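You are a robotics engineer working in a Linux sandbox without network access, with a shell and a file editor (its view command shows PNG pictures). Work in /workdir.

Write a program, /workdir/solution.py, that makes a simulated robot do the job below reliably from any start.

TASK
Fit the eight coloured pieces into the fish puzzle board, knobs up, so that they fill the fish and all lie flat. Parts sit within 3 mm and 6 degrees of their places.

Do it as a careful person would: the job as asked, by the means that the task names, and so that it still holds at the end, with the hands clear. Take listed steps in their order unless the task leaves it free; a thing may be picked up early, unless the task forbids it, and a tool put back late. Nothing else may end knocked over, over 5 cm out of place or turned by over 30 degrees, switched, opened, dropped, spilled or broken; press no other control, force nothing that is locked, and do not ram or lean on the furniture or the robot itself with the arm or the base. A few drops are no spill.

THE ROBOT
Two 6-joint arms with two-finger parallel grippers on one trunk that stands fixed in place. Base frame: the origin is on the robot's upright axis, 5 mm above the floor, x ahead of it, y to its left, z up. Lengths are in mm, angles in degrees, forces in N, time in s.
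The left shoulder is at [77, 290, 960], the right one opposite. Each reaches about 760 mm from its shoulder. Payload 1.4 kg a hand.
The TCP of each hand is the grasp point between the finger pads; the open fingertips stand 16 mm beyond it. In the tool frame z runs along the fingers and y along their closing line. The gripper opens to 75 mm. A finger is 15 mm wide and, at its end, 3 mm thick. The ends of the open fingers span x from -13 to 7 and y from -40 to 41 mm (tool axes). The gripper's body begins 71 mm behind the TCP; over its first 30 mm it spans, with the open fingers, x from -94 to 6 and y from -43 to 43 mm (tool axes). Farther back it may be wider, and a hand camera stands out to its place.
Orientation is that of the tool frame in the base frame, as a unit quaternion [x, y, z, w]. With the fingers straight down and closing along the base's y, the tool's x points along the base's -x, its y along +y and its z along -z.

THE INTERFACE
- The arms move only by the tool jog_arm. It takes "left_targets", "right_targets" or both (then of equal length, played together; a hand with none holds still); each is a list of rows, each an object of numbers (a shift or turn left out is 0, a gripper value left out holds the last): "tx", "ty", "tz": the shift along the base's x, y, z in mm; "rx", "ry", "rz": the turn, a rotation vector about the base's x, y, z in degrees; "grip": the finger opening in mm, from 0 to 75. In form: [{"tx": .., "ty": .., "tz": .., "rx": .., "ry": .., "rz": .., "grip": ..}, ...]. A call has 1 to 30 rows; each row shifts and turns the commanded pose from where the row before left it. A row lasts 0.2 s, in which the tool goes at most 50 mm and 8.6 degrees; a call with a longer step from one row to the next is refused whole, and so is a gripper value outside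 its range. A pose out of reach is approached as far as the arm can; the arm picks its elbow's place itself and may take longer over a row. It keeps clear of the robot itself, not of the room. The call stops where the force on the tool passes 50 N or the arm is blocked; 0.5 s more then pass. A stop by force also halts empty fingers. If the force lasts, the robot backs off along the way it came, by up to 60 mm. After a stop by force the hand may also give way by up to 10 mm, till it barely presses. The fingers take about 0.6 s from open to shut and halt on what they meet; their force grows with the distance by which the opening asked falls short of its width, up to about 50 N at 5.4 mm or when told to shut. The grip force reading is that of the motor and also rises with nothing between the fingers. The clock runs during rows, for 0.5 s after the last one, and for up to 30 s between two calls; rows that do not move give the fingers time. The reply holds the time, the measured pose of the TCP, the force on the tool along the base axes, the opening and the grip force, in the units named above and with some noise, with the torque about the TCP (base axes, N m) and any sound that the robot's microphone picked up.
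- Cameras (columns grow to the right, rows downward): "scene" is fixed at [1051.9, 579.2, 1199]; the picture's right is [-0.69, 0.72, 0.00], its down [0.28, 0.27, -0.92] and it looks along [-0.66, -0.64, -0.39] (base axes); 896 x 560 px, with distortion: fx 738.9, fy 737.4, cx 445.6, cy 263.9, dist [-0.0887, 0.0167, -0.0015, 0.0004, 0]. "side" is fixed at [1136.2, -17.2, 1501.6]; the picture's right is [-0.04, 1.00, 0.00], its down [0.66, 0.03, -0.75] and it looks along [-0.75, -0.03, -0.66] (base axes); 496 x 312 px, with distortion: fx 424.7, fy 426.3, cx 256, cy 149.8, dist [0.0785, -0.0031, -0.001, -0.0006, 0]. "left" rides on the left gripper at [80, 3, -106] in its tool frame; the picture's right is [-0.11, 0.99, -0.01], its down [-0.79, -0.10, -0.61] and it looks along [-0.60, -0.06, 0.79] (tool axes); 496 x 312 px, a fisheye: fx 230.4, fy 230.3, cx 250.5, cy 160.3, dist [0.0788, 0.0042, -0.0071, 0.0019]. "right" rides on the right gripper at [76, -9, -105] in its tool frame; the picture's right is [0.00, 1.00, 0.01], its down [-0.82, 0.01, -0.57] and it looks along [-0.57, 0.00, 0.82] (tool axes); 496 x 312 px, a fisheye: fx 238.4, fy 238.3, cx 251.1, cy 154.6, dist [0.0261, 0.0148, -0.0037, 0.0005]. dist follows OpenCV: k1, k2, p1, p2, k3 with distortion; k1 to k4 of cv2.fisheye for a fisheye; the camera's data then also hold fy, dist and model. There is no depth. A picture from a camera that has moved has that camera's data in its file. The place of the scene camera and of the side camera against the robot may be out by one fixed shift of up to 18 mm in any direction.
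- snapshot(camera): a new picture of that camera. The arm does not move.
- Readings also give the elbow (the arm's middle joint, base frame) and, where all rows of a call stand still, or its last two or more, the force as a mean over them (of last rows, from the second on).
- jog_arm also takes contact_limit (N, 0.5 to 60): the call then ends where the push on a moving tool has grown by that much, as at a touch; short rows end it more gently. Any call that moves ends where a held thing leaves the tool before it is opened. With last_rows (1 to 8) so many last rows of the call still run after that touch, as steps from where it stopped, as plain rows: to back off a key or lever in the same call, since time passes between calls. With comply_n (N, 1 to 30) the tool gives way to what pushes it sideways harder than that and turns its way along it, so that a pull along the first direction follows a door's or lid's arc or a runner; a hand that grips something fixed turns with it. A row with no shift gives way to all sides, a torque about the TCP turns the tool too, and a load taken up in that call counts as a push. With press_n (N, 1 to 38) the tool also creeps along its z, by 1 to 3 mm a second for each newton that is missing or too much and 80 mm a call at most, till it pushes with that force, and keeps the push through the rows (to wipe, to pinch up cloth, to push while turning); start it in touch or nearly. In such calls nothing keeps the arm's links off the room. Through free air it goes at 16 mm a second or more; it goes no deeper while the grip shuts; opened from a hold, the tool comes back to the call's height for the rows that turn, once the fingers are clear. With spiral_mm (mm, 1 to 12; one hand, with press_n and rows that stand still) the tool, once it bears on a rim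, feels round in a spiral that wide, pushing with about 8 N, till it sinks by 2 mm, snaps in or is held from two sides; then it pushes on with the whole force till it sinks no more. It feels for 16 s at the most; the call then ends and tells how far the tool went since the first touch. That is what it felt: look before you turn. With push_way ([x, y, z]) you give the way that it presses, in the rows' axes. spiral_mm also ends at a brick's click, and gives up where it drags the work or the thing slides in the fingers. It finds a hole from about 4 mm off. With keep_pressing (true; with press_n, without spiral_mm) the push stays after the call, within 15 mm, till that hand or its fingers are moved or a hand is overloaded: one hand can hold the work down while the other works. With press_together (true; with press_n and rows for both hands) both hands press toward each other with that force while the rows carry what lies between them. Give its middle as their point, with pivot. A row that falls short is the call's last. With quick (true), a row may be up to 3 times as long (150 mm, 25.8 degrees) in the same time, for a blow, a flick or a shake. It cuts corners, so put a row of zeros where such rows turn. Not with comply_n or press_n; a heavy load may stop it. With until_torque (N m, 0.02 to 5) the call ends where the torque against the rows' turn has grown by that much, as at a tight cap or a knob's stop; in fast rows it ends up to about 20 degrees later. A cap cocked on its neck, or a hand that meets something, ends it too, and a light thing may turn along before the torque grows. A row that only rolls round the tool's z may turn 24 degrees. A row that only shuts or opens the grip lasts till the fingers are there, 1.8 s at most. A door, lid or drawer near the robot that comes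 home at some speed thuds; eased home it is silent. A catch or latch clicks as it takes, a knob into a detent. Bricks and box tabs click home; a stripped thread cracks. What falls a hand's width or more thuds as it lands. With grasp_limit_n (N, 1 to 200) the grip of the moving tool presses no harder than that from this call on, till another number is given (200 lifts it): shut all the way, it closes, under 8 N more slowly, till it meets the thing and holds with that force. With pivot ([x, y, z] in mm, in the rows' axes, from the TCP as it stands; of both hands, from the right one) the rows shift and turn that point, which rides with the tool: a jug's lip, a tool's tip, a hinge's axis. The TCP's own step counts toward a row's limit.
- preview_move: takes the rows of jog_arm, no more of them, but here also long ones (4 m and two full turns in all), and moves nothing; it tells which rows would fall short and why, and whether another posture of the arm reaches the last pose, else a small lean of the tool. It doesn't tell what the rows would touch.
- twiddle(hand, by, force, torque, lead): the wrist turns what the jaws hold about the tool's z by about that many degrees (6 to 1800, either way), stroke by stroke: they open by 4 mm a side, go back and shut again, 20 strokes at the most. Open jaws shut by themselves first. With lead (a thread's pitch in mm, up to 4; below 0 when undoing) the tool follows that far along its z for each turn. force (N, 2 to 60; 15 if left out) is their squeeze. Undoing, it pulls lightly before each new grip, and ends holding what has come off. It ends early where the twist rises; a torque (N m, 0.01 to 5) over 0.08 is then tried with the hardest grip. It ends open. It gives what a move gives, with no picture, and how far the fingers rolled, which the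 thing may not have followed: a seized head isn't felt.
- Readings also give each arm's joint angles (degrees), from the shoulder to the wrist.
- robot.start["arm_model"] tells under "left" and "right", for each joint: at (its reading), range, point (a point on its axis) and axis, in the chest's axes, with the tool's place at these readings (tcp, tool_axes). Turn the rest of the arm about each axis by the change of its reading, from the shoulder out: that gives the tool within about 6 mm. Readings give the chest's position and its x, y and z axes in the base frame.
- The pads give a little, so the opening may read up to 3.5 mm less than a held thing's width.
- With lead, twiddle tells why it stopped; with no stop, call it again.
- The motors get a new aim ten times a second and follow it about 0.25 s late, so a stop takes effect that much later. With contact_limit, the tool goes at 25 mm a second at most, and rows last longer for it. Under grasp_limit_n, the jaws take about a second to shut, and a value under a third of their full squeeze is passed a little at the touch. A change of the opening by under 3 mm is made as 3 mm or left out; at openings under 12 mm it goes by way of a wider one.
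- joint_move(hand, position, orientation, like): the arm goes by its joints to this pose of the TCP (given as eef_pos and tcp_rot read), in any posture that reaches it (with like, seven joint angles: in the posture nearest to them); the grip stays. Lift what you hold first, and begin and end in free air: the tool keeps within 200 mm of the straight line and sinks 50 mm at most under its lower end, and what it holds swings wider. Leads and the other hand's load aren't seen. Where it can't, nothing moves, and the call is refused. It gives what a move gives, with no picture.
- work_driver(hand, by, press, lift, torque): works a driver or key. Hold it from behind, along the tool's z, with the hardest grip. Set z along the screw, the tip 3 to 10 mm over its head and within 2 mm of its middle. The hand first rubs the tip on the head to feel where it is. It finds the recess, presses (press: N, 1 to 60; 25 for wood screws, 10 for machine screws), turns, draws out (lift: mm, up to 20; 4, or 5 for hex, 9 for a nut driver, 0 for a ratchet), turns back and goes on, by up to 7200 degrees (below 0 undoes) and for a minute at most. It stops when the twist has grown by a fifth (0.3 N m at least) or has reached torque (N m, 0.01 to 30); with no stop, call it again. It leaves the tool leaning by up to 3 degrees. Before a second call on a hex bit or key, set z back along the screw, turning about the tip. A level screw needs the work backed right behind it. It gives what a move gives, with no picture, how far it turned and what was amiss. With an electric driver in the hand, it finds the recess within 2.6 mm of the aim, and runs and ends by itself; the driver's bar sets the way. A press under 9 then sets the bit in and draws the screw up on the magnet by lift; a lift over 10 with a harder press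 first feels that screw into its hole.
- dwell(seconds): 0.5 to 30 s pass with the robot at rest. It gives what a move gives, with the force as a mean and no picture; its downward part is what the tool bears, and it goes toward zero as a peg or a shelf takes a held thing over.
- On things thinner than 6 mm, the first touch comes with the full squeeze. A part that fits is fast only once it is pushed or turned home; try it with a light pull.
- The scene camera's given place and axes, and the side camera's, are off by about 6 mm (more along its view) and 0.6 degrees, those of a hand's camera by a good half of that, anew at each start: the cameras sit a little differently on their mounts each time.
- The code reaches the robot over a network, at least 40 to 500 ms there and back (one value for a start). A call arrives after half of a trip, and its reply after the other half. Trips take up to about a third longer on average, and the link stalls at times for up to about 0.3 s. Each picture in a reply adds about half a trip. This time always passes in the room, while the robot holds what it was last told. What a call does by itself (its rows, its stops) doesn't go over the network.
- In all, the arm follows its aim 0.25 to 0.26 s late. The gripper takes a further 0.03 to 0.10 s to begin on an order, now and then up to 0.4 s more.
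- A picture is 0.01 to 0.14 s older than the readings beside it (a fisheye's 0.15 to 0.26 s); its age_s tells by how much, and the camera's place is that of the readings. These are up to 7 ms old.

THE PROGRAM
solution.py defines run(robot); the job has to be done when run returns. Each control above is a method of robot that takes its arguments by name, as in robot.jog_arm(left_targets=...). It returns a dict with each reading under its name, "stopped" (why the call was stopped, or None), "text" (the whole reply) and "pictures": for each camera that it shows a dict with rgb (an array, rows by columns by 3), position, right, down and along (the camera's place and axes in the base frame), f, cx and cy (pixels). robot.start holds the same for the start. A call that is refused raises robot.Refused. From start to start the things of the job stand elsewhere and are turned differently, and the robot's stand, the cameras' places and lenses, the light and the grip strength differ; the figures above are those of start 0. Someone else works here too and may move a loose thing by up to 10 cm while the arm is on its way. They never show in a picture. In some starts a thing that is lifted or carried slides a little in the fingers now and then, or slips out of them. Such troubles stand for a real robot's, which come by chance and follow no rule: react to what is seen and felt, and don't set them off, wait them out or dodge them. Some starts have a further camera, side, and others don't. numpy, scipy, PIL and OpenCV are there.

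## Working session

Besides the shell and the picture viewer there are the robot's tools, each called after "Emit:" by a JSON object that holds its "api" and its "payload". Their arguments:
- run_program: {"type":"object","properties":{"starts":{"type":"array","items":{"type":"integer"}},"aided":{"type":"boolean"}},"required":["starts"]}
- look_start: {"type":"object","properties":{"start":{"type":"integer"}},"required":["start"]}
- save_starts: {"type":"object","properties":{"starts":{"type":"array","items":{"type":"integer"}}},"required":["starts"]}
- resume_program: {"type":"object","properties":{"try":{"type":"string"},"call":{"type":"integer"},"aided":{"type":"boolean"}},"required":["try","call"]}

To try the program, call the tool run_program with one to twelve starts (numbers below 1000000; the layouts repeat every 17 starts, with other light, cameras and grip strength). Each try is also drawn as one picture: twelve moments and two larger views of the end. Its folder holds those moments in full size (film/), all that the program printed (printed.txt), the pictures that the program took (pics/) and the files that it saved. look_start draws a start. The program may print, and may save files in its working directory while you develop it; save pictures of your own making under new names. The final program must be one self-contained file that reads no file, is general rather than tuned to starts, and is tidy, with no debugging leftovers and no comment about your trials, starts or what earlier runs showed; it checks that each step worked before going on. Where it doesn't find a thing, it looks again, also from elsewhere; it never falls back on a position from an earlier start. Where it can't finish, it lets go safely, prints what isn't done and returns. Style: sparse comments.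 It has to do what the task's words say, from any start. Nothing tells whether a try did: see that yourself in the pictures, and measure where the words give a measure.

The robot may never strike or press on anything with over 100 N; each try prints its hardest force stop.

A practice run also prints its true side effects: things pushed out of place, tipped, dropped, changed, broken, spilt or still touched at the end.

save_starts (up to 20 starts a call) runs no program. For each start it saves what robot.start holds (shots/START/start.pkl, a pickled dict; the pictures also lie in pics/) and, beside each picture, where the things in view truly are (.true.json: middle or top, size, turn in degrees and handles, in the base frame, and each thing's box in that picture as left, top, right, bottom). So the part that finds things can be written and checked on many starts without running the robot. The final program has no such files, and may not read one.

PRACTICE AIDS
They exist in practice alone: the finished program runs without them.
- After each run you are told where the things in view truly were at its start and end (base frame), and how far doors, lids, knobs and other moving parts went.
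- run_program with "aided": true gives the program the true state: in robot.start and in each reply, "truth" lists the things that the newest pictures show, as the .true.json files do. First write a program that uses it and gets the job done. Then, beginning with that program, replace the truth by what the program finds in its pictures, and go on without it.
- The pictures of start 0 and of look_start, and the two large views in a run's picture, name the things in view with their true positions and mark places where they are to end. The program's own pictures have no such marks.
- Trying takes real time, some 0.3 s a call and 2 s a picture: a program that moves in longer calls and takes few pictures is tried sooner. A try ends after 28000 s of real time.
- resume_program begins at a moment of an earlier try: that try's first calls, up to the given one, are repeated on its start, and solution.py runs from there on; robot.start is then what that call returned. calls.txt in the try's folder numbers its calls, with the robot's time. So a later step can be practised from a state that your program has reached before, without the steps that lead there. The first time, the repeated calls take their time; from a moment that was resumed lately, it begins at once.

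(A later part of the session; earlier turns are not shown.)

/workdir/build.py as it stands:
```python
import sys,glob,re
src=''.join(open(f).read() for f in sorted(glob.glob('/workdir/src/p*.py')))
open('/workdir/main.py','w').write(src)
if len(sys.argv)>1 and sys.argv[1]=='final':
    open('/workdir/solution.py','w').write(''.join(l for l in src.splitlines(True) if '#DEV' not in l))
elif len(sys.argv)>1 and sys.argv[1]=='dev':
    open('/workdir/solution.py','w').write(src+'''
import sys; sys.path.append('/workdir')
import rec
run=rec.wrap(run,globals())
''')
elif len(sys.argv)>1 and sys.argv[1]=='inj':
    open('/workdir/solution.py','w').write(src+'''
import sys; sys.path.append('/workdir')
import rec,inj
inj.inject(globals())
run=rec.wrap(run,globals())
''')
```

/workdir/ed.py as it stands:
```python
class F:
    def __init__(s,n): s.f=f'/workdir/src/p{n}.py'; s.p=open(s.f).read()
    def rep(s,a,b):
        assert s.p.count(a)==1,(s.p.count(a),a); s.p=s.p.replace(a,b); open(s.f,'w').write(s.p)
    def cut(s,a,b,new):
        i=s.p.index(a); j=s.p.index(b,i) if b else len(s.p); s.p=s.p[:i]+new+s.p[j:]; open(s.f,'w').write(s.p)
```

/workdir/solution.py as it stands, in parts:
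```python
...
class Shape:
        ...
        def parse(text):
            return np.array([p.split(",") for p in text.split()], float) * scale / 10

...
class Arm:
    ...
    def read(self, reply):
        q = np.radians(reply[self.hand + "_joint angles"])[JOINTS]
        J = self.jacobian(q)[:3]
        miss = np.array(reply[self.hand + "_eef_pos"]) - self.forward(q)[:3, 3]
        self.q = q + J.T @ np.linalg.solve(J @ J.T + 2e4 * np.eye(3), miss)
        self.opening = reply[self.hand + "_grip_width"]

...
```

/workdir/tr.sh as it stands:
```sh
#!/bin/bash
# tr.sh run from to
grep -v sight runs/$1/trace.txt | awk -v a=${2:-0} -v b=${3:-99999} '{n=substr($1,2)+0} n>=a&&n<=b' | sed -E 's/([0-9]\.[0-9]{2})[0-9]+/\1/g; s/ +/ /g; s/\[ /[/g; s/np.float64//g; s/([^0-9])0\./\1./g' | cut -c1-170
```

```bash
cd /workdir && cat inj.py | head -70; ./tr.sh 029_start36 435 460 | cut -c1-420 | head -30
```

```text
import numpy as np
def inject(G):
    Job=G['Job']; globals().update({k:G[k] for k in ('shift','flat','inv','BOARD','PIECES')})
    init,insert,pick=Job.__init__,Job.insert,Job.pick
    def __init__(s,robot):
        init(s,robot); s.rng=np.random.default_rng(int(abs(robot.start['left_eef_pos'][0]*1000+robot.start['right_eef_pos'][1]*10)))
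        s.faults=dict(zip(PIECES,s.rng.permutation(['rim','rim','rim','lift','board',None,None,None])))
    def drop(s):
        a=s.arm; a.grip(22); a.grip(0)
    def pick2(s,name,grasp):
        pick(s,name,grasp)
        if s.faults[name]=='lift': s.faults[name]=None; G['trace']('INJECT lift',name); drop(s)
    class Stop(Exception): pass
    def insert2(s):
        arm,table,name=s.arm,s.table,s.arm.held; f=s.faults[name]; s.faults[name]=None
        if f=='board':
            s.hover_over(shift(*s.rng.uniform(-40,40,2))@table.home(name)@inv(arm.in_hand)); G['trace']('INJECT board',name); drop(s)
        if f!='rim': return insert(s)
        s.hover_over(table.home(name)@inv(arm.in_hand)); s.observe(BOARD,True)
        a=s.rng.uniform(0,7); r=s.rng.uniform(1.5,4)
        nudge=arm.nudge
        def n2(wanted,free=True,boost=1.,relief=0.):
            if wanted is G["PRESS"] and boost>1.1: raise Stop
            nudge(wanted,free,boost,relief)
        arm.nudge=n2
        try: s.steer_in(shift(r*np.cos(a),r*np.sin(a)))
        except Stop: pass
        finally: del arm.nudge
        G['trace']('INJECT rim',name,r)
        s.release(); table.note_seat(name,True)
        v=s.observe(BOARD,True); table.note_seat(name,not s.seat_flaw(name,[(v,table.places[BOARD])]))
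    Job.__init__,Job.insert,Job.pick=__init__,insert2,pick2
[435] ins [.33 .3 -3.18 .18 -.67 -.03] gap .08 clear -3.2 sh .99 .91 0 0
[437] ins [.3 .3 -2.91 .19 -.63 -.08] gap .06 clear -3.5 sh .98 .92 1 0
[441] seat blue .96 True [.3 -.43 -.04] [-.24 -.38]
[445] seat blue .97 True [-.39 -.25 .42] [.08 -.07]
[445] parallax .47 1.51
[447] seat blue .93 True [-.58 -.89 -.08] [.42 -.88]
[447] parallax .88 .53
[447] PLAN red .38 right lean 7.01e-15 None
[449] STOP _joint angles: [50.8, 14.0, .0, 129.1, 34.5, 89.1, -22.5]
[450] TROUBLE the right arm stopped: out of reach
[455] found red .91 (array([224.63, -121.89, 736.94]), (.0))
[455] PLAN red 1.89 right lean -10.00 None
[460] pick [.49 1.24 -.78 .31 -.08 .16] .95 -2.23
```

```bash
cd /workdir && python build.py final && grep -n "trace\|keep(\|self\.sh\b\|DEV\|open(" solution.py | head; awk 'length>120{print FILENAME":"FNR": "length}' solution.py | head; python -m pyflakes solution.py 2>&1 | head -5; python -c "import solution" ; wc solution.py; rm -rf src_v6; cp -r src src_v6
```

```text
1070:                take += 4 * (np.trace(grasps[..., :3, :3] @ failed[:3, :3].T, axis1=2, axis2=3) > 2.85)
solution.py:1146: 121
python3.13: No module named pyflakes
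 1352  8387 69978 solution.py
```

```bash
cd /workdir && python - <<'E'
from ed import F
f=F(4)
f.rep('''self.clearest = {name: max(share, 0 if afresh else self.clearest[name] - 0.02) for name, share in shares.items()}''','''self.clearest = {name: max(shares[name], 0 if afresh else self.clearest[name] - 0.02) for name in shares}''')
E
python build.py final; awk 'length>120' solution.py; python - <<'E'
import ast,re,collections
s=open('/workdir/solution.py').read(); t=ast.parse(s)
names=[n.name for n in ast.walk(t) if isinstance(n,(ast.FunctionDef,ast.ClassDef))]+[x.id for n in t.body if isinstance(n,ast.Assign) for tt in n.targets for x in ast.walk(tt) if isinstance(x,ast.Name)]
names+=[n.attr for n in ast.walk(t) if isinstance(n,ast.Attribute) and isinstance(n.ctx,ast.Store)]
names+=[a.asname or a.name for n in t.body if isinstance(n,(ast.Import,ast.ImportFrom)) for a in n.names]
print([n for n in set(names) if len(re.findall(r'\b'+n+r'\b',s))<2])
E
```

```text
['run']
```

Emit:
{"api": "run_program", "payload": {"starts": [100,101,102,103,104,105,106,107,108,109,110,112]}}

```text
start 100: the program ran to its end; ended at 1112 s after 583 calls; force stops 0; side effects: none; picture: runs/030_start100/film.png
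truly, at the start (base frame, mm): fish puzzle board middle [540.0, -268.0, 752.0], turned 101.0 degrees; yellow puzzle piece middle [452.0, 240.0, 755.0], turned 57.0 degrees; teal puzzle piece middle [571.0, 4.0, 755.0], turned 117.0 degrees; white puzzle piece middle [409.0, -475.0, 755.0], turned -147.0 degrees; orange puzzle piece middle [371.0, 64.0, 755.0], turned 145.0 degrees; blue puzzle piece middle [655.0, -488.0, 755.0], turned 123.0 degrees; red puzzle piece middle [371.0, -113.0, 755.0], turned 175.0 degrees; green puzzle piece middle [522.0, -493.0, 755.0], turned 140.0 degrees; purple puzzle piece middle [351.0, 301.0, 755.0], turned 52.0 degrees; flat table carton back long flap middle [590.0, 192.0, 809.0], turned to -0.0 degrees (shut 0.0, open 110.0); flat table carton first short flap middle [607.0, 124.0, 805.0], turned to -0.0 degrees (shut 0.0, open 110.0); flat table carton front long flap middle [638.0, 187.0, 809.0], turned to -0.0 degrees (shut 0.0, open 110.0); flat table carton middle [614.0, 190.0, 771.0], turned 84.0 degrees; flat table carton second short flap middle [621.0, 256.0, 805.0], turned to -0.0 degrees (shut 0.0, open 110.0)
truly, at the end (base frame, mm): fish puzzle board middle [540.0, -268.0, 752.0], turned 101.0 degrees; yellow puzzle piece middle [559.0, -364.0, 772.0], turned 101.0 degrees; teal puzzle piece middle [522.0, -326.0, 772.0], turned 102.0 degrees; white puzzle piece middle [565.0, -312.0, 772.0], turned 102.0 degrees; orange puzzle piece middle [540.0, -273.0, 772.0], turned 101.0 degrees; blue puzzle piece middle [532.0, -228.0, 772.0], turned 100.0 degrees; red puzzle piece middle [523.0, -178.0, 772.0], turned 101.0 degrees; green puzzle piece middle [482.0, -285.0, 772.0], turned 101.0 degrees; purple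 puzzle piece middle [596.0, -255.0, 772.0], turned 100.0 degrees; tall table carton back long flap middle [642.0, 446.0, 900.0], turned to -0.0 degrees (shut 0.0, open 110.0); tall table carton first short flap middle [642.0, 387.0, 895.0], turned to -0.0 degrees (shut 0.0, open 110.0); flat table carton second short flap middle [621.0, 256.0, 805.0], turned to -0.0 degrees (shut 0.0, open 110.0); flat table carton back long flap middle [590.0, 192.0, 809.0], turned to -0.0 degrees (shut 0.0, open 110.0); tall table carton middle [670.0, 426.0, 816.0], turned 55.0 degrees; tall table carton front long flap middle [698.0, 406.0, 900.0], turned to -0.0 degrees (shut 0.0, open 110.0)
truly, parts that move: flat table carton back long flap turns from 0 (shut) to 110 (open) degrees: -0 at the start, -0 to -0 on the way, -0 at the end; flat table carton first short flap turns from 0 (shut) to 110 (open) degrees: -0 at the start, -0 to -0 on the way, -0 at the end; flat table carton front long flap turns from 0 (shut) to 110 (open) degrees: -0 at the start, -0 to -0 on the way, -0 at the end; flat table carton second short flap turns from 0 (shut) to 110 (open) degrees: -0 at the start, -0 to -0 on the way, -0 at the end; tall table carton first short flap turns from 0 (shut) to 110 (open) degrees: -0 at the start, -0 to -0 on the way, -0 at the end; tall table carton back long flap turns from 0 (shut) to 110 (open) degrees: -0 at the start, -0 to -0 on the way, -0 at the end; tall table carton second short flap turns from 0 (shut) to 110 (open) degrees: -0 at the start, -0 to -0 on the way, -0 at the end; tall table carton front long flap turns from 0 (shut) to 110 (open) degrees: -0 at the start, -0 to -0 on the way, -0 at the end
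All eight pieces lie flat in the board.

start 101: the program ran to its end; ended at 906 s after 594 calls; force stops 0; side effects: none; picture: runs/030_start101/film.png
truly, at the start (base frame, mm): fish puzzle board middle [563.0, -115.0, 763.0], turned -82.0 degrees; yellow puzzle piece middle [646.0, -432.0, 767.0], turned -3.0 degrees; teal puzzle piece middle [392.0, -50.0, 767.0], turned 12.0 degrees; white puzzle piece middle [406.0, -182.0, 767.0], turned -164.0 degrees; orange puzzle piece middle [475.0, -434.0, 767.0], turned -38.0 degrees; blue puzzle piece middle [526.0, 164.0, 767.0], turned 173.0 degrees; red puzzle piece middle [387.0, 134.0, 767.0], turned 106.0 degrees; green puzzle piece middle [396.0, 258.0, 767.0], turned -32.0 degrees; purple puzzle piece middle [605.0, -320.0, 767.0], turned 175.0 degrees; tall table carton back long flap middle [628.0, 476.0, 906.0], turned to -0.0 degrees (shut 0.0, open 110.0); tall table carton first short flap middle [666.0, 433.0, 901.0], turned to -0.0 degrees (shut 0.0, open 110.0); flat table carton back long flap middle [616.0, 237.0, 824.0], turned to -0.0 degrees (shut 0.0, open 110.0); flat table carton second short flap middle [648.0, 305.0, 819.0], turned to -0.0 degrees (shut 0.0, open 110.0); tall table carton middle [661.0, 480.0, 825.0], turned 96.0 degrees; tall table carton front long flap middle [695.0, 483.0, 906.0], turned to -0.0 degrees (shut 0.0, open 110.0); flat table carton middle [641.0, 235.0, 784.0], turned 85.0 degrees
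truly, at the end (base frame, mm): fish puzzle board middle [513.0, -40.0, 763.0], turned -95.0 degrees; yellow puzzle piece middle [521.0, 60.0, 784.0], turned -95.0 degrees; teal puzzle piece middle [546.0, 13.0, 784.0], turned -95.0 degrees; white puzzle piece middle [500.0, 12.0, 784.0], turned -95.0 degrees; orange puzzle piece middle [514.0, -34.0, 784.0], turned -94.0 degrees; blue puzzle piece middle [510.0, -81.0, 784.0], turned -95.0 degrees; red puzzle piece middle [505.0, -131.0, 784.0], turned -94.0 degrees; green puzzle piece middle [573.0, -38.0, 784.0], turned -95.0 degrees; purple puzzle piece middle [454.0, -37.0, 784.0], turned -95.0 degrees; tall table carton back long flap middle [628.0, 476.0, 906.0], turned to -0.0 degrees (shut 0.0, open 110.0); tall table carton first short flap middle [666.0, 433.0, 901.0], turned to -0.0 degrees (shut 0.0, open 110.0); flat table carton back long flap middle [616.0, 237.0, 824.0], turned to -0.0 degrees (shut 0.0, open 110.0); tall table carton middle [661.0, 480.0, 825.0], turned 96.0 degrees; tall table carton front long flap middle [695.0, 483.0, 906.0], turned to -0.0 degrees (shut 0.0, open 110.0)
truly, parts that move: tall table carton back long flap turns from 0 (shut) to 110 (open) degrees: -0 at the start, -0 to -0 on the way, -0 at the end; tall table carton first short flap turns from 0 (shut) to 110 (open) degrees: -0 at the start, -0 to -0 on the way, -0 at the end; flat table carton back long flap turns from 0 (shut) to 110 (open) degrees: -0 at the start, -0 to -0 on the way, -0 at the end; flat table carton second short flap turns from 0 (shut) to 110 (open) degrees: -0 at the start, -0 to -0 on the way, -0 at the end; tall table carton front long flap turns from 0 (shut) to 110 (open) degrees: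 -0 at the start, -0 to -0 on the way, -0 at the end; flat table carton first short flap turns from 0 (shut) to 110 (open) degrees: -0 at the start, -0 to -0 on the way, -0 at the end; flat table carton front long flap turns from 0 (shut) to 110 (open) degrees: -0 at the start, -0 to -0 on the way, -0 at the end
Trying again: lost sight of the board.
All eight pieces lie flat in the board.

start 102: the program ran to its end; ended at 760 s after 538 calls; force stops 0; side effects: none; picture: runs/030_start102/film.png
truly, at the start (base frame, mm): fish puzzle board middle [557.0, -109.0, 756.0], turned -92.0 degrees; yellow puzzle piece middle [578.0, -299.0, 759.0], turned 102.0 degrees; teal puzzle piece middle [367.0, 190.0, 759.0], turned 98.0 degrees; white puzzle piece middle [460.0, -390.0, 759.0], turned -103.0 degrees; orange puzzle piece middle [400.0, -217.0, 759.0], turned 137.0 degrees; blue puzzle piece middle [595.0, -398.0, 759.0], turned 28.0 degrees; red puzzle piece middle [403.0, -3.0, 759.0], turned 174.0 degrees; green puzzle piece middle [441.0, 158.0, 759.0], turned -64.0 degrees; purple puzzle piece middle [518.0, 373.0, 759.0], turned 160.0 degrees; flat table carton back long flap middle [636.0, 274.0, 818.0], turned to -0.0 degrees (shut 0.0, open 110.0); flat table carton first short flap middle [651.0, 200.0, 814.0], turned to -0.0 degrees (shut 0.0, open 110.0); flat table carton front long flap middle [687.0, 266.0, 818.0], turned to -0.0 degrees (shut 0.0, open 110.0); flat table carton middle [661.0, 270.0, 778.0], turned 82.0 degrees; flat table carton second short flap middle [672.0, 340.0, 814.0], turned to -0.0 degrees (shut 0.0, open 110.0)
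truly, at the end (base frame, mm): fish puzzle board middle [557.0, -109.0, 756.0], turned -92.0 degrees; yellow puzzle piece middle [560.0, -19.0, 774.0], turned -92.0 degrees; teal puzzle piece middle [584.0, -61.0, 774.0], turned -93.0 degrees; white puzzle piece middle [543.0, -64.0, 774.0], turned -93.0 degrees; orange puzzle piece middle [557.0, -104.0, 774.0], turned -92.0 degrees; blue puzzle piece middle [556.0, -146.0, 774.0], turned -92.0 degrees; red puzzle piece middle [553.0, -192.0, 774.0], turned -92.0 degrees; green puzzle piece middle [611.0, -106.0, 774.0], turned -92.0 degrees; purple puzzle piece middle [503.0, -109.0, 774.0], turned -92.0 degrees; flat table carton back long flap middle [636.0, 274.0, 818.0], turned to -0.0 degrees (shut 0.0, open 110.0)
truly, parts that move: flat table carton back long flap turns from 0 (shut) to 110 (open) degrees: -0 at the start, -0 to -0 on the way, -0 at the end; flat table carton first short flap turns from 0 (shut) to 110 (open) degrees: -0 at the start, -0 to -0 on the way, -0 at the end; flat table carton front long flap turns from 0 (shut) to 110 (open) degrees: -0 at the start, -0 to -0 on the way, -0 at the end; flat table carton second short flap turns from 0 (shut) to 110 (open) degrees: -0 at the start, -0 to -0 on the way, -0 at the end; tall table carton first short flap turns from 0 (shut) to 110 (open) degrees: -0 at the start, -0 to -0 on the way, -0 at the end; tall table carton back long flap turns from 0 (shut) to 110 (open) degrees: -0 at the start, -0 to -0 on the way, -0 at the end; tall table carton front long flap turns from 0 (shut) to 110 (open) degrees: -0 at the start, -0 to -0 on the way, -0 at the end
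All eight pieces lie flat in the board.

start 103: the program ran to its end; ended at 1101 s after 588 calls; force stops 0; side effects: none; picture: runs/030_start103/film.png
truly, at the start (base frame, mm): fish puzzle board middle [497.0, -185.0, 766.0], turned -75.0 degrees; yellow puzzle piece middle [339.0, -226.0, 770.0], turned -47.0 degrees; teal puzzle piece middle [459.0, 176.0, 770.0], turned 24.0 degrees; white puzzle piece middle [484.0, -475.0, 770.0], turned 1.0 degrees; orange puzzle piece middle [453.0, 41.0, 770.0], turned -168.0 degrees; blue puzzle piece middle [590.0, -488.0, 770.0], turned 99.0 degrees; red puzzle piece middle [407.0, -400.0, 770.0], turned 93.0 degrees; green puzzle piece middle [604.0, 24.0, 770.0], turned -171.0 degrees; purple puzzle piece middle [521.0, 275.0, 770.0], turned 17.0 degrees; tall table carton back long flap middle [657.0, 418.0, 899.0], turned to -0.0 degrees (shut 0.0, open 110.0); tall table carton first short flap middle [665.0, 365.0, 895.0], turned to -0.0 degrees (shut 0.0, open 110.0); tall table carton second short flap middle [705.0, 442.0, 895.0], turned to -0.0 degrees (shut 0.0, open 110.0); tall table carton middle [685.0, 404.0, 824.0], turned 63.0 degrees; tall table carton front long flap middle [713.0, 390.0, 899.0], turned to -0.0 degrees (shut 0.0, open 110.0)
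truly, at the end (base frame, mm): fish puzzle board middle [497.0, -185.0, 766.0], turned -75.0 degrees; yellow puzzle piece middle [473.0, -95.0, 786.0], turned -75.0 degrees; teal puzzle piece middle [510.0, -129.0, 786.0], turned -76.0 degrees; white puzzle piece middle [469.0, -145.0, 786.0], turned -75.0 degrees; orange puzzle piece middle [496.0, -181.0, 786.0], turned -75.0 degrees; blue puzzle piece middle [507.0, -223.0, 786.0], turned -76.0 degrees; red puzzle piece middle [518.0, -270.0, 786.0], turned -75.0 degrees; green puzzle piece middle [551.0, -166.0, 786.0], turned -75.0 degrees; purple puzzle piece middle [444.0, -201.0, 786.0], turned -75.0 degrees; tall table carton back long flap middle [657.0, 418.0, 899.0], turned to -0.0 degrees (shut 0.0, open 110.0); tall table carton first short flap middle [665.0, 365.0, 895.0], turned to -0.0 degrees (shut 0.0, open 110.0)
truly, parts that move: tall table carton back long flap turns from 0 (shut) to 110 (open) degrees: -0 at the start, -0 to -0 on the way, -0 at the end; tall table carton first short flap turns from 0 (shut) to 110 (open) degrees: -0 at the start, -0 to -0 on the way, -0 at the end; tall table carton second short flap turns from 0 (shut) to 110 (open) degrees: -0 at the start, -0 to -0 on the way, -0 at the end; tall table carton front long flap turns from 0 (shut) to 110 (open) degrees: -0 at the start, -0 to -0 on the way, -0 at the end; flat table carton first short flap turns from 0 (shut) to 110 (open) degrees: -0 at the start, -0 to -0 on the way, -0 at the end; flat table carton back long flap turns from 0 (shut) to 110 (open) degrees: -0 at the start, -0 to -0 on the way, -0 at the end; flat table carton front long flap turns from 0 (shut) to 110 (open) degrees: -0 at the start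, -0 to -0 on the way, -0 at the end; flat table carton second short flap turns from 0 (shut) to 110 (open) degrees: -0 at the start, -0 to -0 on the way, -0 at the end
Trying again: lost sight of the white piece.
Trying again: out of the left arm's reach.
All eight pieces lie flat in the board.

start 104: the program ran to its end; ended at 729 s after 489 calls; force stops 0; side effects: none; picture: runs/030_start104/film.png
truly, at the start (base frame, mm): fish puzzle board middle [407.0, -74.0, 752.0], turned -85.0 degrees; yellow puzzle piece middle [237.0, 371.0, 756.0], turned -113.0 degrees; teal puzzle piece middle [255.0, 225.0, 756.0], turned 169.0 degrees; white puzzle piece middle [362.0, 402.0, 756.0], turned 9.0 degrees; orange puzzle piece middle [272.0, 134.0, 756.0], turned -100.0 degrees; blue puzzle piece middle [452.0, -361.0, 756.0], turned 45.0 degrees; red puzzle piece middle [227.0, -126.0, 756.0], turned -1.0 degrees; green puzzle piece middle [433.0, -276.0, 756.0], turned 24.0 degrees; purple puzzle piece middle [290.0, -355.0, 756.0], turned 136.0 degrees; flat table carton first short flap middle [491.0, 234.0, 807.0], turned to -0.0 degrees (shut 0.0, open 110.0); flat table carton back long flap middle [473.0, 306.0, 812.0], turned to -0.0 degrees (shut 0.0, open 110.0); carving wrapped in paper middle [657.0, -111.0, 755.0], turned 180.0 degrees; flat table carton front long flap middle [523.0, 300.0, 812.0], turned to -0.0 degrees (shut 0.0, open 110.0); pale pink wrapping sheet middle [677.0, -226.0, 745.0], its own corners [[804.0, -282.0, 742.0], [777.0, -128.0, 753.0], [550.0, -170.0, 749.0], [576.0, -323.0, 746.0]], 100% lying open; flat table carton middle [498.0, 303.0, 773.0], turned 84.0 degrees; pale pink wrapping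 sheet middle [700.0, -253.0, 754.0], its own corners [[778.0, -369.0, 756.0], [779.0, -139.0, 765.0], [621.0, -138.0, 770.0], [621.0, -366.0, 742.0]], 100% lying open
truly, at the end (base frame, mm): fish puzzle board middle [407.0, -74.0, 752.0], turned -85.0 degrees; yellow puzzle piece middle [398.0, 28.0, 774.0], turned -85.0 degrees; teal puzzle piece middle [430.0, -16.0, 774.0], turned -85.0 degrees; white puzzle piece middle [384.0, -25.0, 774.0], turned -85.0 degrees; orange puzzle piece middle [406.0, -69.0, 774.0], turned -84.0 degrees; blue puzzle piece middle [410.0, -116.0, 774.0], turned -85.0 degrees; red puzzle piece middle [415.0, -168.0, 774.0], turned -85.0 degrees; green puzzle piece middle [467.0, -62.0, 774.0], turned -85.0 degrees; purple puzzle piece middle [347.0, -82.0, 774.0], turned -84.0 degrees; flat table carton back long flap middle [473.0, 306.0, 812.0], turned to -0.0 degrees (shut 0.0, open 110.0); flat table carton second short flap middle [505.0, 372.0, 807.0], turned to -0.0 degrees (shut 0.0, open 110.0); tall table carton back long flap middle [562.0, 491.0, 888.0], turned to -0.0 degrees (shut 0.0, open 110.0); flat table carton front long flap middle [523.0, 300.0, 812.0], turned to -0.0 degrees (shut 0.0, open 110.0); flat table carton middle [498.0, 303.0, 773.0], turned 84.0 degrees; flat table carton first short flap middle [491.0, 234.0, 807.0], turned to -0.0 degrees (shut 0.0, open 110.0); tall table carton first short flap middle [587.0, 442.0, 884.0], turned to -0.0 degrees (shut 0.0, open 110.0)
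truly, parts that move: flat table carton first short flap turns from 0 (shut) to 110 (open) degrees: -0 at the start, -0 to -0 on the way, -0 at the end; flat table carton back long flap turns from 0 (shut) to 110 (open) degrees: -0 at the start, -0 to -0 on the way, -0 at the end; flat table carton front long flap turns from 0 (shut) to 110 (open) degrees: -0 at the start, -0 to -0 on the way, -0 at the end; flat table carton second short flap turns from 0 (shut) to 110 (open) degrees: -0 at the start, -0 to -0 on the way, -0 at the end; tall table carton first short flap turns from 0 (shut) to 110 (open) degrees: -0 at the start, -0 to -0 on the way, -0 at the end; tall table carton back long flap turns from 0 (shut) to 110 (open) degrees: -0 at the start, -0 to -0 on the way, -0 at the end; tall table carton second short flap turns from 0 (shut) to 110 (open) degrees: -0 at the start, -0 to -0 on the way, -0 at the end; tall table carton front long flap turns from 0 (shut) to 110 (open) degrees: -0 at the start, -0 to -0 on the way, -0 at the end
All eight pieces lie flat in the board.

start 105: the program ran to its end; ended at 1354 s after 923 calls; force stops 0; side effects: none; picture: runs/030_start105/film.png
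truly, at the start (base frame, mm): fish puzzle board middle [526.0, -156.0, 754.0], turned -95.0 degrees; yellow puzzle piece middle [568.0, 72.0, 757.0], turned -159.0 degrees; teal puzzle piece middle [371.0, -87.0, 757.0], turned 58.0 degrees; white puzzle piece middle [572.0, -445.0, 757.0], turned 123.0 degrees; orange puzzle piece middle [448.0, 226.0, 757.0], turned -74.0 degrees; blue puzzle piece middle [416.0, -462.0, 757.0], turned -110.0 degrees; red puzzle piece middle [416.0, -359.0, 757.0], turned 76.0 degrees; green puzzle piece middle [606.0, -345.0, 757.0], turned 13.0 degrees; purple puzzle piece middle [468.0, 82.0, 757.0], turned 118.0 degrees; flat table carton first short flap middle [658.0, 150.0, 808.0], turned to -0.0 degrees (shut 0.0, open 110.0); flat table carton back long flap middle [644.0, 221.0, 813.0], turned to -0.0 degrees (shut 0.0, open 110.0)
truly, at the end (base frame, mm): fish puzzle board middle [526.0, -156.0, 754.0], turned -95.0 degrees; yellow puzzle piece middle [534.0, -60.0, 774.0], turned -96.0 degrees; teal puzzle piece middle [557.0, -106.0, 774.0], turned -95.0 degrees; white puzzle piece middle [512.0, -107.0, 774.0], turned -95.0 degrees; orange puzzle piece middle [526.0, -151.0, 774.0], turned -95.0 degrees; blue puzzle piece middle [522.0, -196.0, 774.0], turned -94.0 degrees; red puzzle piece middle [519.0, -245.0, 774.0], turned -95.0 degrees; green puzzle piece middle [584.0, -155.0, 774.0], turned -95.0 degrees; purple puzzle piece middle [468.0, -154.0, 774.0], turned -94.0 degrees; tall table carton back long flap middle [680.0, 434.0, 880.0], turned to -0.0 degrees (shut 0.0, open 110.0); tall table carton first short flap middle [687.0, 384.0, 876.0], turned to -0.0 degrees (shut 0.0, open 110.0)
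truly, parts that move: flat table carton first short flap turns from 0 (shut) to 110 (open) degrees: -0 at the start, -0 to -0 on the way, -0 at the end; flat table carton back long flap turns from 0 (shut) to 110 (open) degrees: -0 at the start, -0 to -0 on the way, -0 at the end; flat table carton front long flap turns from 0 (shut) to 110 (open) degrees: -0 at the start, -0 to -0 on the way, -0 at the end; flat table carton second short flap turns from 0 (shut) to 110 (open) degrees: -0 at the start, -0 to -0 on the way, -0 at the end; tall table carton first short flap turns from 0 (shut) to 110 (open) degrees: -0 at the start, -0 to -0 on the way, -0 at the end; tall table carton back long flap turns from 0 (shut) to 110 (open) degrees: -0 at the start, -0 to -0 on the way, -0 at the end; tall table carton front long flap turns from 0 (shut) to 110 (open) degrees: -0 at the start, -0 to -0 on the way, -0 at the end
Trying again: the orange piece does not go in.
Trying again: the orange piece does not go in.
Trying again: lost sight of the red piece.
All eight pieces lie flat in the board.

start 106: the program ran to its end; ended at 933 s after 636 calls; force stops 0; side effects: none; picture: runs/030_start106/film.png
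truly, at the start (base frame, mm): fish puzzle board middle [365.0, -179.0, 758.0], turned -7.0 degrees; yellow puzzle piece middle [224.0, -419.0, 762.0], turned -85.0 degrees; teal puzzle piece middle [408.0, 164.0, 762.0], turned 6.0 degrees; white puzzle piece middle [442.0, -421.0, 762.0], turned 69.0 degrees; orange puzzle piece middle [396.0, 311.0, 762.0], turned -72.0 degrees; blue puzzle piece middle [317.0, 49.0, 762.0], turned -79.0 degrees; red puzzle piece middle [250.0, -345.0, 762.0], turned 89.0 degrees; green puzzle piece middle [508.0, 26.0, 762.0], turned 101.0 degrees; purple puzzle piece middle [327.0, -449.0, 762.0], turned -126.0 degrees; flat table carton first short flap middle [544.0, 135.0, 810.0], turned to -0.0 degrees (shut 0.0, open 110.0); flat table carton back long flap middle [541.0, 205.0, 815.0], turned to -0.0 degrees (shut 0.0, open 110.0); flat table carton front long flap middle [587.0, 190.0, 815.0], turned to -0.0 degrees (shut 0.0, open 110.0); flat table carton middle [564.0, 197.0, 778.0], turned 72.0 degrees; carving wrapped in paper middle [634.0, -240.0, 763.0], turned 168.0 degrees; flat table carton second short flap middle [584.0, 260.0, 810.0], turned to -0.0 degrees (shut 0.0, open 110.0); pale pink wrapping sheet middle [630.0, -357.0, 752.0], its own corners [[744.0, -438.0, 748.0], [749.0, -281.0, 759.0], [518.0, -277.0, 755.0], [512.0, -431.0, 753.0]], 100% lying open
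truly, at the end (base frame, mm): fish puzzle board middle [365.0, -179.0, 758.0], turned -7.0 degrees; yellow puzzle piece middle [266.0, -168.0, 779.0], turned -7.0 degrees; teal puzzle piece middle [313.0, -145.0, 779.0], turned -7.0 degrees; white puzzle piece middle [313.0, -191.0, 779.0], turned -7.0 degrees; orange puzzle piece middle [359.0, -179.0, 779.0], turned -7.0 degrees; blue puzzle piece middle [405.0, -185.0, 779.0], turned -7.0 degrees; red puzzle piece middle [456.0, -190.0, 779.0], turned -7.0 degrees; green puzzle piece middle [366.0, -120.0, 779.0], turned -7.0 degrees; purple puzzle piece middle [360.0, -238.0, 779.0], turned -6.0 degrees; tall table carton first short flap middle [618.0, 444.0, 881.0], turned to -0.0 degrees (shut 0.0, open 110.0); flat table carton back long flap middle [541.0, 205.0, 815.0], turned to -0.0 degrees (shut 0.0, open 110.0); flat table carton second short flap middle [584.0, 260.0, 810.0], turned to -0.0 degrees (shut 0.0, open 110.0); tall table carton back long flap middle [646.0, 487.0, 886.0], turned to -0.0 degrees (shut 0.0, open 110.0); tall table carton front long flap middle [667.0, 430.0, 886.0], turned to -0.0 degrees (shut 0.0, open 110.0); flat table carton middle [564.0, 197.0, 778.0], turned 72.0 degrees; flat table carton front long flap middle [587.0, 190.0, 815.0], turned to -0.0 degrees (shut 0.0, open 110.0)
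truly, parts that move: flat table carton first short flap turns from 0 (shut) to 110 (open) degrees: -0 at the start, -0 to -0 on the way, -0 at the end; flat table carton back long flap turns from 0 (shut) to 110 (open) degrees: -0 at the start, -0 to -0 on the way, -0 at the end; flat table carton front long flap turns from 0 (shut) to 110 (open) degrees: -0 at the start, -0 to -0 on the way, -0 at the end; flat table carton second short flap turns from 0 (shut) to 110 (open) degrees: -0 at the start, -0 to -0 on the way, -0 at the end; tall table carton first short flap turns from 0 (shut) to 110 (open) degrees: -0 at the start, -0 to -0 on the way, -0 at the end; tall table carton back long flap turns from 0 (shut) to 110 (open) degrees: -0 at the start, -0 to -0 on the way, -0 at the end; tall table carton front long flap turns from 0 (shut) to 110 (open) degrees: -0 at the start, -0 to -0 on the way, -0 at the end
Trying again: the right arm stopped: out of reach.
All eight pieces lie flat in the board.

start 107: the program ran to its end; ended at 826 s after 550 calls; force stops 0; side effects: none; picture: runs/030_start107/film.png
truly, at the start (base frame, mm): fish puzzle board middle [497.0, -62.0, 761.0], turned 173.0 degrees; yellow puzzle piece middle [549.0, -408.0, 765.0], turned -1.0 degrees; teal puzzle piece middle [419.0, 135.0, 765.0], turned 21.0 degrees; white puzzle piece middle [550.0, 397.0, 765.0], turned -54.0 degrees; orange puzzle piece middle [379.0, -301.0, 765.0], turned -124.0 degrees; blue puzzle piece middle [448.0, -409.0, 765.0], turned -106.0 degrees; red puzzle piece middle [569.0, 87.0, 765.0], turned 106.0 degrees; green puzzle piece middle [530.0, -264.0, 765.0], turned 177.0 degrees; purple puzzle piece middle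 [426.0, 280.0, 765.0], turned 28.0 degrees; flat table carton back long flap middle [665.0, 245.0, 819.0], turned to -0.0 degrees (shut 0.0, open 110.0); flat table carton first short flap middle [670.0, 175.0, 815.0], turned to -0.0 degrees (shut 0.0, open 110.0); flat table carton front long flap middle [712.0, 232.0, 819.0], turned to -0.0 degrees (shut 0.0, open 110.0); flat table carton middle [689.0, 239.0, 782.0], turned 74.0 degrees; flat table carton second short flap middle [707.0, 302.0, 815.0], turned to -0.0 degrees (shut 0.0, open 110.0)
truly, at the end (base frame, mm): fish puzzle board middle [497.0, -62.0, 761.0], turned 173.0 degrees; yellow puzzle piece middle [590.0, -73.0, 781.0], turned 172.0 degrees; teal puzzle piece middle [544.0, -94.0, 781.0], turned 173.0 degrees; white puzzle piece middle [544.0, -50.0, 781.0], turned 173.0 degrees; orange puzzle piece middle [502.0, -62.0, 781.0], turned 173.0 degrees; blue puzzle piece middle [458.0, -57.0, 781.0], turned 173.0 degrees; red puzzle piece middle [411.0, -51.0, 781.0], turned 173.0 degrees; green puzzle piece middle [495.0, -118.0, 781.0], turned 173.0 degrees; purple puzzle piece middle [501.0, -6.0, 781.0], turned 173.0 degrees
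truly, parts that move: flat table carton back long flap turns from 0 (shut) to 110 (open) degrees: -0 at the start, -0 to -0 on the way, -0 at the end; flat table carton first short flap turns from 0 (shut) to 110 (open) degrees: -0 at the start, -0 to -0 on the way, -0 at the end; flat table carton front long flap turns from 0 (shut) to 110 (open) degrees: -0 at the start, -0 to -0 on the way, -0 at the end; flat table carton second short flap turns from 0 (shut) to 110 (open) degrees: -0 at the start, -0 to -0 on the way, -0 at the end; tall table carton back long flap turns from 0 (shut) to 110 (open) degrees: -0 at the start, -0 to -0 on the way, -0 at the end; tall table carton first short flap turns from 0 (shut) to 110 (open) degrees: -0 at the start, -0 to -0 on the way, -0 at the end; tall table carton front long flap turns from 0 (shut) to 110 (open) degrees: -0 at the start, -0 to -0 on the way, -0 at the end
Trying again: the yellow piece or its place is out of reach.
All eight pieces lie flat in the board.

start 108: the program ran to its end; ended at 785 s after 553 calls; force stops 0; side effects: none; picture: runs/030_start108/film.png
truly, at the start (base frame, mm): fish puzzle board middle [428.0, -14.0, 763.0], turned -81.0 degrees; yellow puzzle piece middle [472.0, -328.0, 767.0], turned -34.0 degrees; teal puzzle piece middle [353.0, -345.0, 767.0], turned -44.0 degrees; white puzzle piece middle [374.0, 383.0, 767.0], turned -143.0 degrees; orange puzzle piece middle [240.0, 142.0, 767.0], turned -9.0 degrees; blue puzzle piece middle [392.0, 217.0, 767.0], turned -169.0 degrees; red puzzle piece middle [359.0, -229.0, 767.0], turned 88.0 degrees; green puzzle piece middle [270.0, 310.0, 767.0], turned -166.0 degrees; purple puzzle piece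 middle [462.0, -221.0, 767.0], turned -165.0 degrees; flat table carton back long flap middle [493.0, 357.0, 823.0], turned to -0.0 degrees (shut 0.0, open 110.0); flat table carton second short flap middle [525.0, 423.0, 818.0], turned to -0.0 degrees (shut 0.0, open 110.0); flat table carton first short flap middle [511.0, 286.0, 818.0], turned to -0.0 degrees (shut 0.0, open 110.0); flat table carton front long flap middle [543.0, 351.0, 823.0], turned to -0.0 degrees (shut 0.0, open 110.0); flat table carton middle [518.0, 354.0, 784.0], turned 84.0 degrees; tall table carton first short flap middle [563.0, 577.0, 900.0], turned to -0.0 degrees (shut 0.0, open 110.0); tall table carton back long flap middle [537.0, 627.0, 904.0], turned to -0.0 degrees (shut 0.0, open 110.0)
truly, at the end (base frame, mm): fish puzzle board middle [428.0, -14.0, 763.0], turned -81.0 degrees; yellow puzzle piece middle [413.0, 83.0, 784.0], turned -81.0 degrees; teal puzzle piece middle [447.0, 43.0, 784.0], turned -81.0 degrees; white puzzle piece middle [403.0, 31.0, 784.0], turned -81.0 degrees; orange puzzle piece middle [427.0, -9.0, 784.0], turned -81.0 degrees; blue puzzle piece middle [433.0, -55.0, 784.0], turned -81.0 degrees; red puzzle piece middle [441.0, -104.0, 784.0], turned -81.0 degrees; green puzzle piece middle [485.0, 1.0, 784.0], turned -81.0 degrees; purple puzzle piece middle [370.0, -26.0, 784.0], turned -81.0 degrees; flat table carton back long flap middle [493.0, 357.0, 823.0], turned to -0.0 degrees (shut 0.0, open 110.0); flat table carton second short flap middle [525.0, 423.0, 818.0], turned to -0.0 degrees (shut 0.0, open 110.0); flat table carton first short flap middle [511.0, 286.0, 818.0], turned to -0.0 degrees (shut 0.0, open 110.0); flat table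 carton front long flap middle [543.0, 351.0, 823.0], turned to -0.0 degrees (shut 0.0, open 110.0); flat table carton middle [518.0, 354.0, 784.0], turned 84.0 degrees; dark red pen middle [584.0, 359.0, 759.0], turned 84.0 degrees; tall table carton middle [570.0, 622.0, 825.0], turned 81.0 degrees
truly, parts that move: flat table carton back long flap turns from 0 (shut) to 110 (open) degrees: -0 at the start, -0 to -0 on the way, -0 at the end; flat table carton second short flap turns from 0 (shut) to 110 (open) degrees: -0 at the start, -0 to -0 on the way, -0 at the end; flat table carton first short flap turns from 0 (shut) to 110 (open) degrees: -0 at the start, -0 to -0 on the way, -0 at the end; flat table carton front long flap turns from 0 (shut) to 110 (open) degrees: -0 at the start, -0 to -0 on the way, -0 at the end; tall table carton first short flap turns from 0 (shut) to 110 (open) degrees: -0 at the start, -0 to -0 on the way, -0 at the end; tall table carton back long flap turns from 0 (shut) to 110 (open) degrees: -0 at the start, -0 to -0 on the way, -0 at the end; tall table carton front long flap turns from 0 (shut) to 110 (open) degrees: -0 at the start, -0 to -0 on the way, -0 at the end
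Trying again: lost sight of the red piece.
All eight pieces lie flat in the board.

start 109: the program ran to its end; ended at 830 s after 496 calls; force stops 0; side effects: none; picture: runs/030_start109/film.png
truly, at the start (base frame, mm): fish puzzle board middle [497.0, -185.0, 752.0], turned -76.0 degrees; yellow puzzle piece middle [516.0, -392.0, 755.0], turned 97.0 degrees; teal puzzle piece middle [352.0, 106.0, 755.0], turned -43.0 degrees; white puzzle piece middle [371.0, -518.0, 755.0], turned 172.0 degrees; orange puzzle piece middle [385.0, 11.0, 755.0], turned 83.0 degrees; blue puzzle piece middle [450.0, 231.0, 755.0], turned -51.0 degrees; red puzzle piece middle [388.0, -427.0, 755.0], turned 21.0 degrees; green puzzle piece middle [502.0, 89.0, 755.0], turned -113.0 degrees; purple puzzle piece middle [586.0, -507.0, 755.0], turned 11.0 degrees; tall table carton back long flap middle [678.0, 428.0, 886.0], turned to -0.0 degrees (shut 0.0, open 110.0); flat table carton back long flap middle [604.0, 174.0, 813.0], turned to -0.0 degrees (shut 0.0, open 110.0); flat table carton second short flap middle [642.0, 239.0, 808.0], turned to -0.0 degrees (shut 0.0, open 110.0); tall table carton first short flap middle [706.0, 382.0, 881.0], turned to -0.0 degrees (shut 0.0, open 110.0); tall table carton second short flap middle [714.0, 469.0, 881.0], turned to -0.0 degrees (shut 0.0, open 110.0); flat table carton middle [629.0, 170.0, 773.0], turned 80.0 degrees; flat table carton front long flap middle [655.0, 165.0, 813.0], turned to -0.0 degrees (shut 0.0, open 110.0)
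truly, at the end (base frame, mm): fish puzzle board middle [497.0, -185.0, 752.0], turned -76.0 degrees; yellow puzzle piece middle [473.0, -92.0, 772.0], turned -76.0 degrees; teal puzzle piece middle [510.0, -127.0, 772.0], turned -76.0 degrees; white puzzle piece middle [468.0, -143.0, 772.0], turned -76.0 degrees; orange puzzle piece middle [495.0, -180.0, 772.0], turned -76.0 degrees; blue puzzle piece middle [507.0, -224.0, 772.0], turned -75.0 degrees; red puzzle piece middle [519.0, -271.0, 772.0], turned -75.0 degrees; green puzzle piece middle [552.0, -165.0, 772.0], turned -76.0 degrees; purple puzzle piece middle [442.0, -201.0, 772.0], turned -75.0 degrees; tall table carton back long flap middle [678.0, 428.0, 886.0], turned to -0.0 degrees (shut 0.0, open 110.0)
truly, parts that move: tall table carton back long flap turns from 0 (shut) to 110 (open) degrees: -0 at the start, -0 to -0 on the way, -0 at the end; flat table carton back long flap turns from 0 (shut) to 110 (open) degrees: -0 at the start, -0 to -0 on the way, -0 at the end; flat table carton second short flap turns from 0 (shut) to 110 (open) degrees: -0 at the start, -0 to -0 on the way, -0 at the end; tall table carton first short flap turns from 0 (shut) to 110 (open) degrees: -0 at the start, -0 to -0 on the way, -0 at the end; tall table carton second short flap turns from 0 (shut) to 110 (open) degrees: -0 at the start, -0 to -0 on the way, -0 at the end; flat table carton front long flap turns from 0 (shut) to 110 (open) degrees: -0 at the start, -0 to -0 on the way, -0 at the end; flat table carton first short flap turns from 0 (shut) to 110 (open) degrees: -0 at the start, -0 to -0 on the way, -0 at the end; tall table carton front long flap turns from 0 (shut) to 110 (open) degrees: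 -0 at the start, -0 to -0 on the way, -0 at the end
All eight pieces lie flat in the board.

start 110: the program ran to its end; ended at 1069 s after 554 calls; force stops 0; side effects: none; picture: runs/030_start110/film.png
truly, at the start (base frame, mm): fish puzzle board middle [431.0, -149.0, 752.0], turned -6.0 degrees; yellow puzzle piece middle [330.0, -431.0, 756.0], turned 108.0 degrees; teal puzzle piece middle [361.0, 46.0, 756.0], turned -37.0 degrees; white puzzle piece middle [367.0, 177.0, 756.0], turned 158.0 degrees; orange puzzle piece middle [463.0, -331.0, 756.0], turned -9.0 degrees; blue puzzle piece middle [502.0, -457.0, 756.0], turned 64.0 degrees; red puzzle piece middle [334.0, -333.0, 756.0], turned 76.0 degrees; green puzzle piece middle [474.0, 159.0, 756.0], turned -62.0 degrees; purple puzzle piece middle [374.0, 305.0, 756.0], turned 63.0 degrees; flat table carton first short flap middle [615.0, 147.0, 806.0], turned to -0.0 degrees (shut 0.0, open 110.0); carving wrapped in paper middle [700.0, -228.0, 756.0], turned 167.0 degrees; flat table carton back long flap middle [613.0, 219.0, 810.0], turned to -0.0 degrees (shut 0.0, open 110.0); pale pink wrapping sheet middle [694.0, -345.0, 746.0], its own corners [[806.0, -427.0, 742.0], [814.0, -271.0, 753.0], [583.0, -262.0, 749.0], [575.0, -417.0, 747.0]], 100% lying open; pale pink wrapping sheet middle [711.0, -376.0, 754.0], its own corners [[761.0, -507.0, 756.0], [813.0, -282.0, 765.0], [659.0, -246.0, 770.0], [609.0, -469.0, 742.0]], 100% lying open; flat table carton front long flap middle [660.0, 203.0, 810.0], turned to -0.0 degrees (shut 0.0, open 110.0); flat table carton middle [637.0, 211.0, 772.0], turned 71.0 degrees
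truly, at the end (base frame, mm): fish puzzle board middle [431.0, -149.0, 752.0], turned -6.0 degrees; yellow puzzle piece middle [331.0, -139.0, 773.0], turned -6.0 degrees; teal puzzle piece middle [378.0, -115.0, 773.0], turned -6.0 degrees; white puzzle piece middle [380.0, -162.0, 773.0], turned -6.0 degrees; orange puzzle piece middle [425.0, -149.0, 773.0], turned -5.0 degrees; blue puzzle piece middle [472.0, -153.0, 773.0], turned -5.0 degrees; red puzzle piece middle [523.0, -157.0, 773.0], turned -6.0 degrees; green puzzle piece middle [431.0, -88.0, 773.0], turned -6.0 degrees; purple puzzle piece middle [427.0, -208.0, 773.0], turned -5.0 degrees; tall table carton first short flap middle [674.0, 412.0, 879.0], turned to -0.0 degrees (shut 0.0, open 110.0); flat table carton back long flap middle [613.0, 219.0, 810.0], turned to -0.0 degrees (shut 0.0, open 110.0); tall table carton back long flap middle [683.0, 464.0, 883.0], turned to -0.0 degrees (shut 0.0, open 110.0); flat table carton second short flap middle [659.0, 275.0, 806.0], turned to -0.0 degrees (shut 0.0, open 110.0); flat table carton first short flap middle [615.0, 147.0, 806.0], turned to -0.0 degrees (shut 0.0, open 110.0); flat table carton middle [637.0, 211.0, 772.0], turned 71.0 degrees
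truly, parts that move: flat table carton first short flap turns from 0 (shut) to 110 (open) degrees: -0 at the start, -0 to -0 on the way, -0 at the end; flat table carton back long flap turns from 0 (shut) to 110 (open) degrees: -0 at the start, -0 to -0 on the way, -0 at the end; flat table carton front long flap turns from 0 (shut) to 110 (open) degrees: -0 at the start, -0 to -0 on the way, -0 at the end; flat table carton second short flap turns from 0 (shut) to 110 (open) degrees: -0 at the start, -0 to -0 on the way, -0 at the end; tall table carton first short flap turns from 0 (shut) to 110 (open) degrees: -0 at the start, -0 to -0 on the way, -0 at the end; tall table carton back long flap turns from 0 (shut) to 110 (open) degrees: -0 at the start, -0 to -0 on the way, -0 at the end; tall table carton front long flap turns from 0 (shut) to 110 (open) degrees: -0 at the start, -0 to -0 on the way, -0 at the end
All eight pieces lie flat in the board.

start 112: the program ran to its end; ended at 1135 s after 784 calls; force stops 0; side effects: none; picture: runs/030_start112/film.png
truly, at the start (base frame, mm): fish puzzle board middle [458.0, -154.0, 758.0], turned 16.0 degrees; yellow puzzle piece middle [578.0, -340.0, 761.0], turned 112.0 degrees; teal puzzle piece middle [368.0, 172.0, 761.0], turned 167.0 degrees; white puzzle piece middle [552.0, -427.0, 761.0], turned 157.0 degrees; orange puzzle piece middle [425.0, 397.0, 761.0], turned -43.0 degrees; blue puzzle piece middle [417.0, -429.0, 761.0], turned 147.0 degrees; red puzzle piece middle [376.0, -354.0, 761.0], turned 109.0 degrees; green puzzle piece middle [562.0, 81.0, 761.0], turned 17.0 degrees; purple puzzle piece middle [426.0, 96.0, 761.0], turned -14.0 degrees; flat table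 carton first short flap middle [595.0, 173.0, 815.0], turned to -0.0 degrees (shut 0.0, open 110.0); flat table carton back long flap middle [579.0, 246.0, 820.0], turned to -0.0 degrees (shut 0.0, open 110.0); flat table carton front long flap middle [630.0, 239.0, 820.0], turned to -0.0 degrees (shut 0.0, open 110.0); flat table carton middle [605.0, 242.0, 780.0], turned 82.0 degrees; flat table carton second short flap middle [614.0, 312.0, 815.0], turned to -0.0 degrees (shut 0.0, open 110.0); tall table carton first short flap middle [618.0, 404.0, 883.0], turned to -0.0 degrees (shut 0.0, open 110.0); tall table carton back long flap middle [587.0, 446.0, 888.0], turned to -0.0 degrees (shut 0.0, open 110.0)
truly, at the end (base frame, mm): fish puzzle board middle [458.0, -154.0, 758.0], turned 16.0 degrees; yellow puzzle piece middle [372.0, -179.0, 776.0], turned 16.0 degrees; teal puzzle piece middle [403.0, -144.0, 776.0], turned 16.0 degrees; white puzzle piece middle [419.0, -182.0, 776.0], turned 16.0 degrees; orange puzzle piece middle [452.0, -156.0, 776.0], turned 16.0 degrees; blue puzzle piece middle [492.0, -144.0, 776.0], turned 16.0 degrees; red puzzle piece middle [536.0, -132.0, 776.0], turned 16.0 degrees; green puzzle piece middle [437.0, -105.0, 776.0], turned 16.0 degrees; purple puzzle piece middle [473.0, -204.0, 776.0], turned 16.0 degrees; tall table carton back long flap middle [587.0, 446.0, 888.0], turned to -0.0 degrees (shut 0.0, open 110.0); tall table carton first short flap middle [618.0, 404.0, 883.0], turned to -0.0 degrees (shut 0.0, open 110.0); flat table carton back long flap middle [579.0, 246.0, 820.0], turned to -0.0 degrees (shut 0.0, open 110.0); tall table carton middle [617.0, 446.0, 814.0], turned 91.0 degrees; tall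 table carton front long flap middle [648.0, 446.0, 888.0], turned to -0.0 degrees (shut 0.0, open 110.0); flat table carton second short flap middle [614.0, 312.0, 815.0], turned to -0.0 degrees (shut 0.0, open 110.0); flat table carton middle [605.0, 242.0, 780.0], turned 82.0 degrees
truly, parts that move: flat table carton first short flap turns from 0 (shut) to 110 (open) degrees: -0 at the start, -0 to -0 on the way, -0 at the end; flat table carton back long flap turns from 0 (shut) to 110 (open) degrees: -0 at the start, -0 to -0 on the way, -0 at the end; flat table carton front long flap turns from 0 (shut) to 110 (open) degrees: -0 at the start, -0 to -0 on the way, -0 at the end; flat table carton second short flap turns from 0 (shut) to 110 (open) degrees: -0 at the start, -0 to -0 on the way, -0 at the end; tall table carton first short flap turns from 0 (shut) to 110 (open) degrees: -0 at the start, -0 to -0 on the way, -0 at the end; tall table carton back long flap turns from 0 (shut) to 110 (open) degrees: -0 at the start, -0 to -0 on the way, -0 at the end; tall table carton front long flap turns from 0 (shut) to 110 (open) degrees: -0 at the start, -0 to -0 on the way, -0 at the end; tall table carton second short flap turns from 0 (shut) to 110 (open) degrees: -0 at the start, -0 to -0 on the way, -0 at the end
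Trying again: lost sight of the teal piece.
Trying again: the white piece does not go in.
All eight pieces lie flat in the board.
```

```bash
cd /workdir && cp solution.py solution_v6_final.py && rm -rf src_v6 && cp -r src src_v6 && ls runs/030_start107 | head; ls runs/030_start107/pics | wc -l; head -5 runs/030_start107/calls.txt | cut -c1-200; df -h . | tail -1
```

```text
calls.txt
film
film.png
pics
printed.txt
solution.py
474
1 0.9 s joint_move
2 3.2 s jog_arm
3 4.1 s joint_move
4 4.9 s joint_move
5 7.0 s jog_arm
/dev/vda        252G   14G   69G  17% /
```

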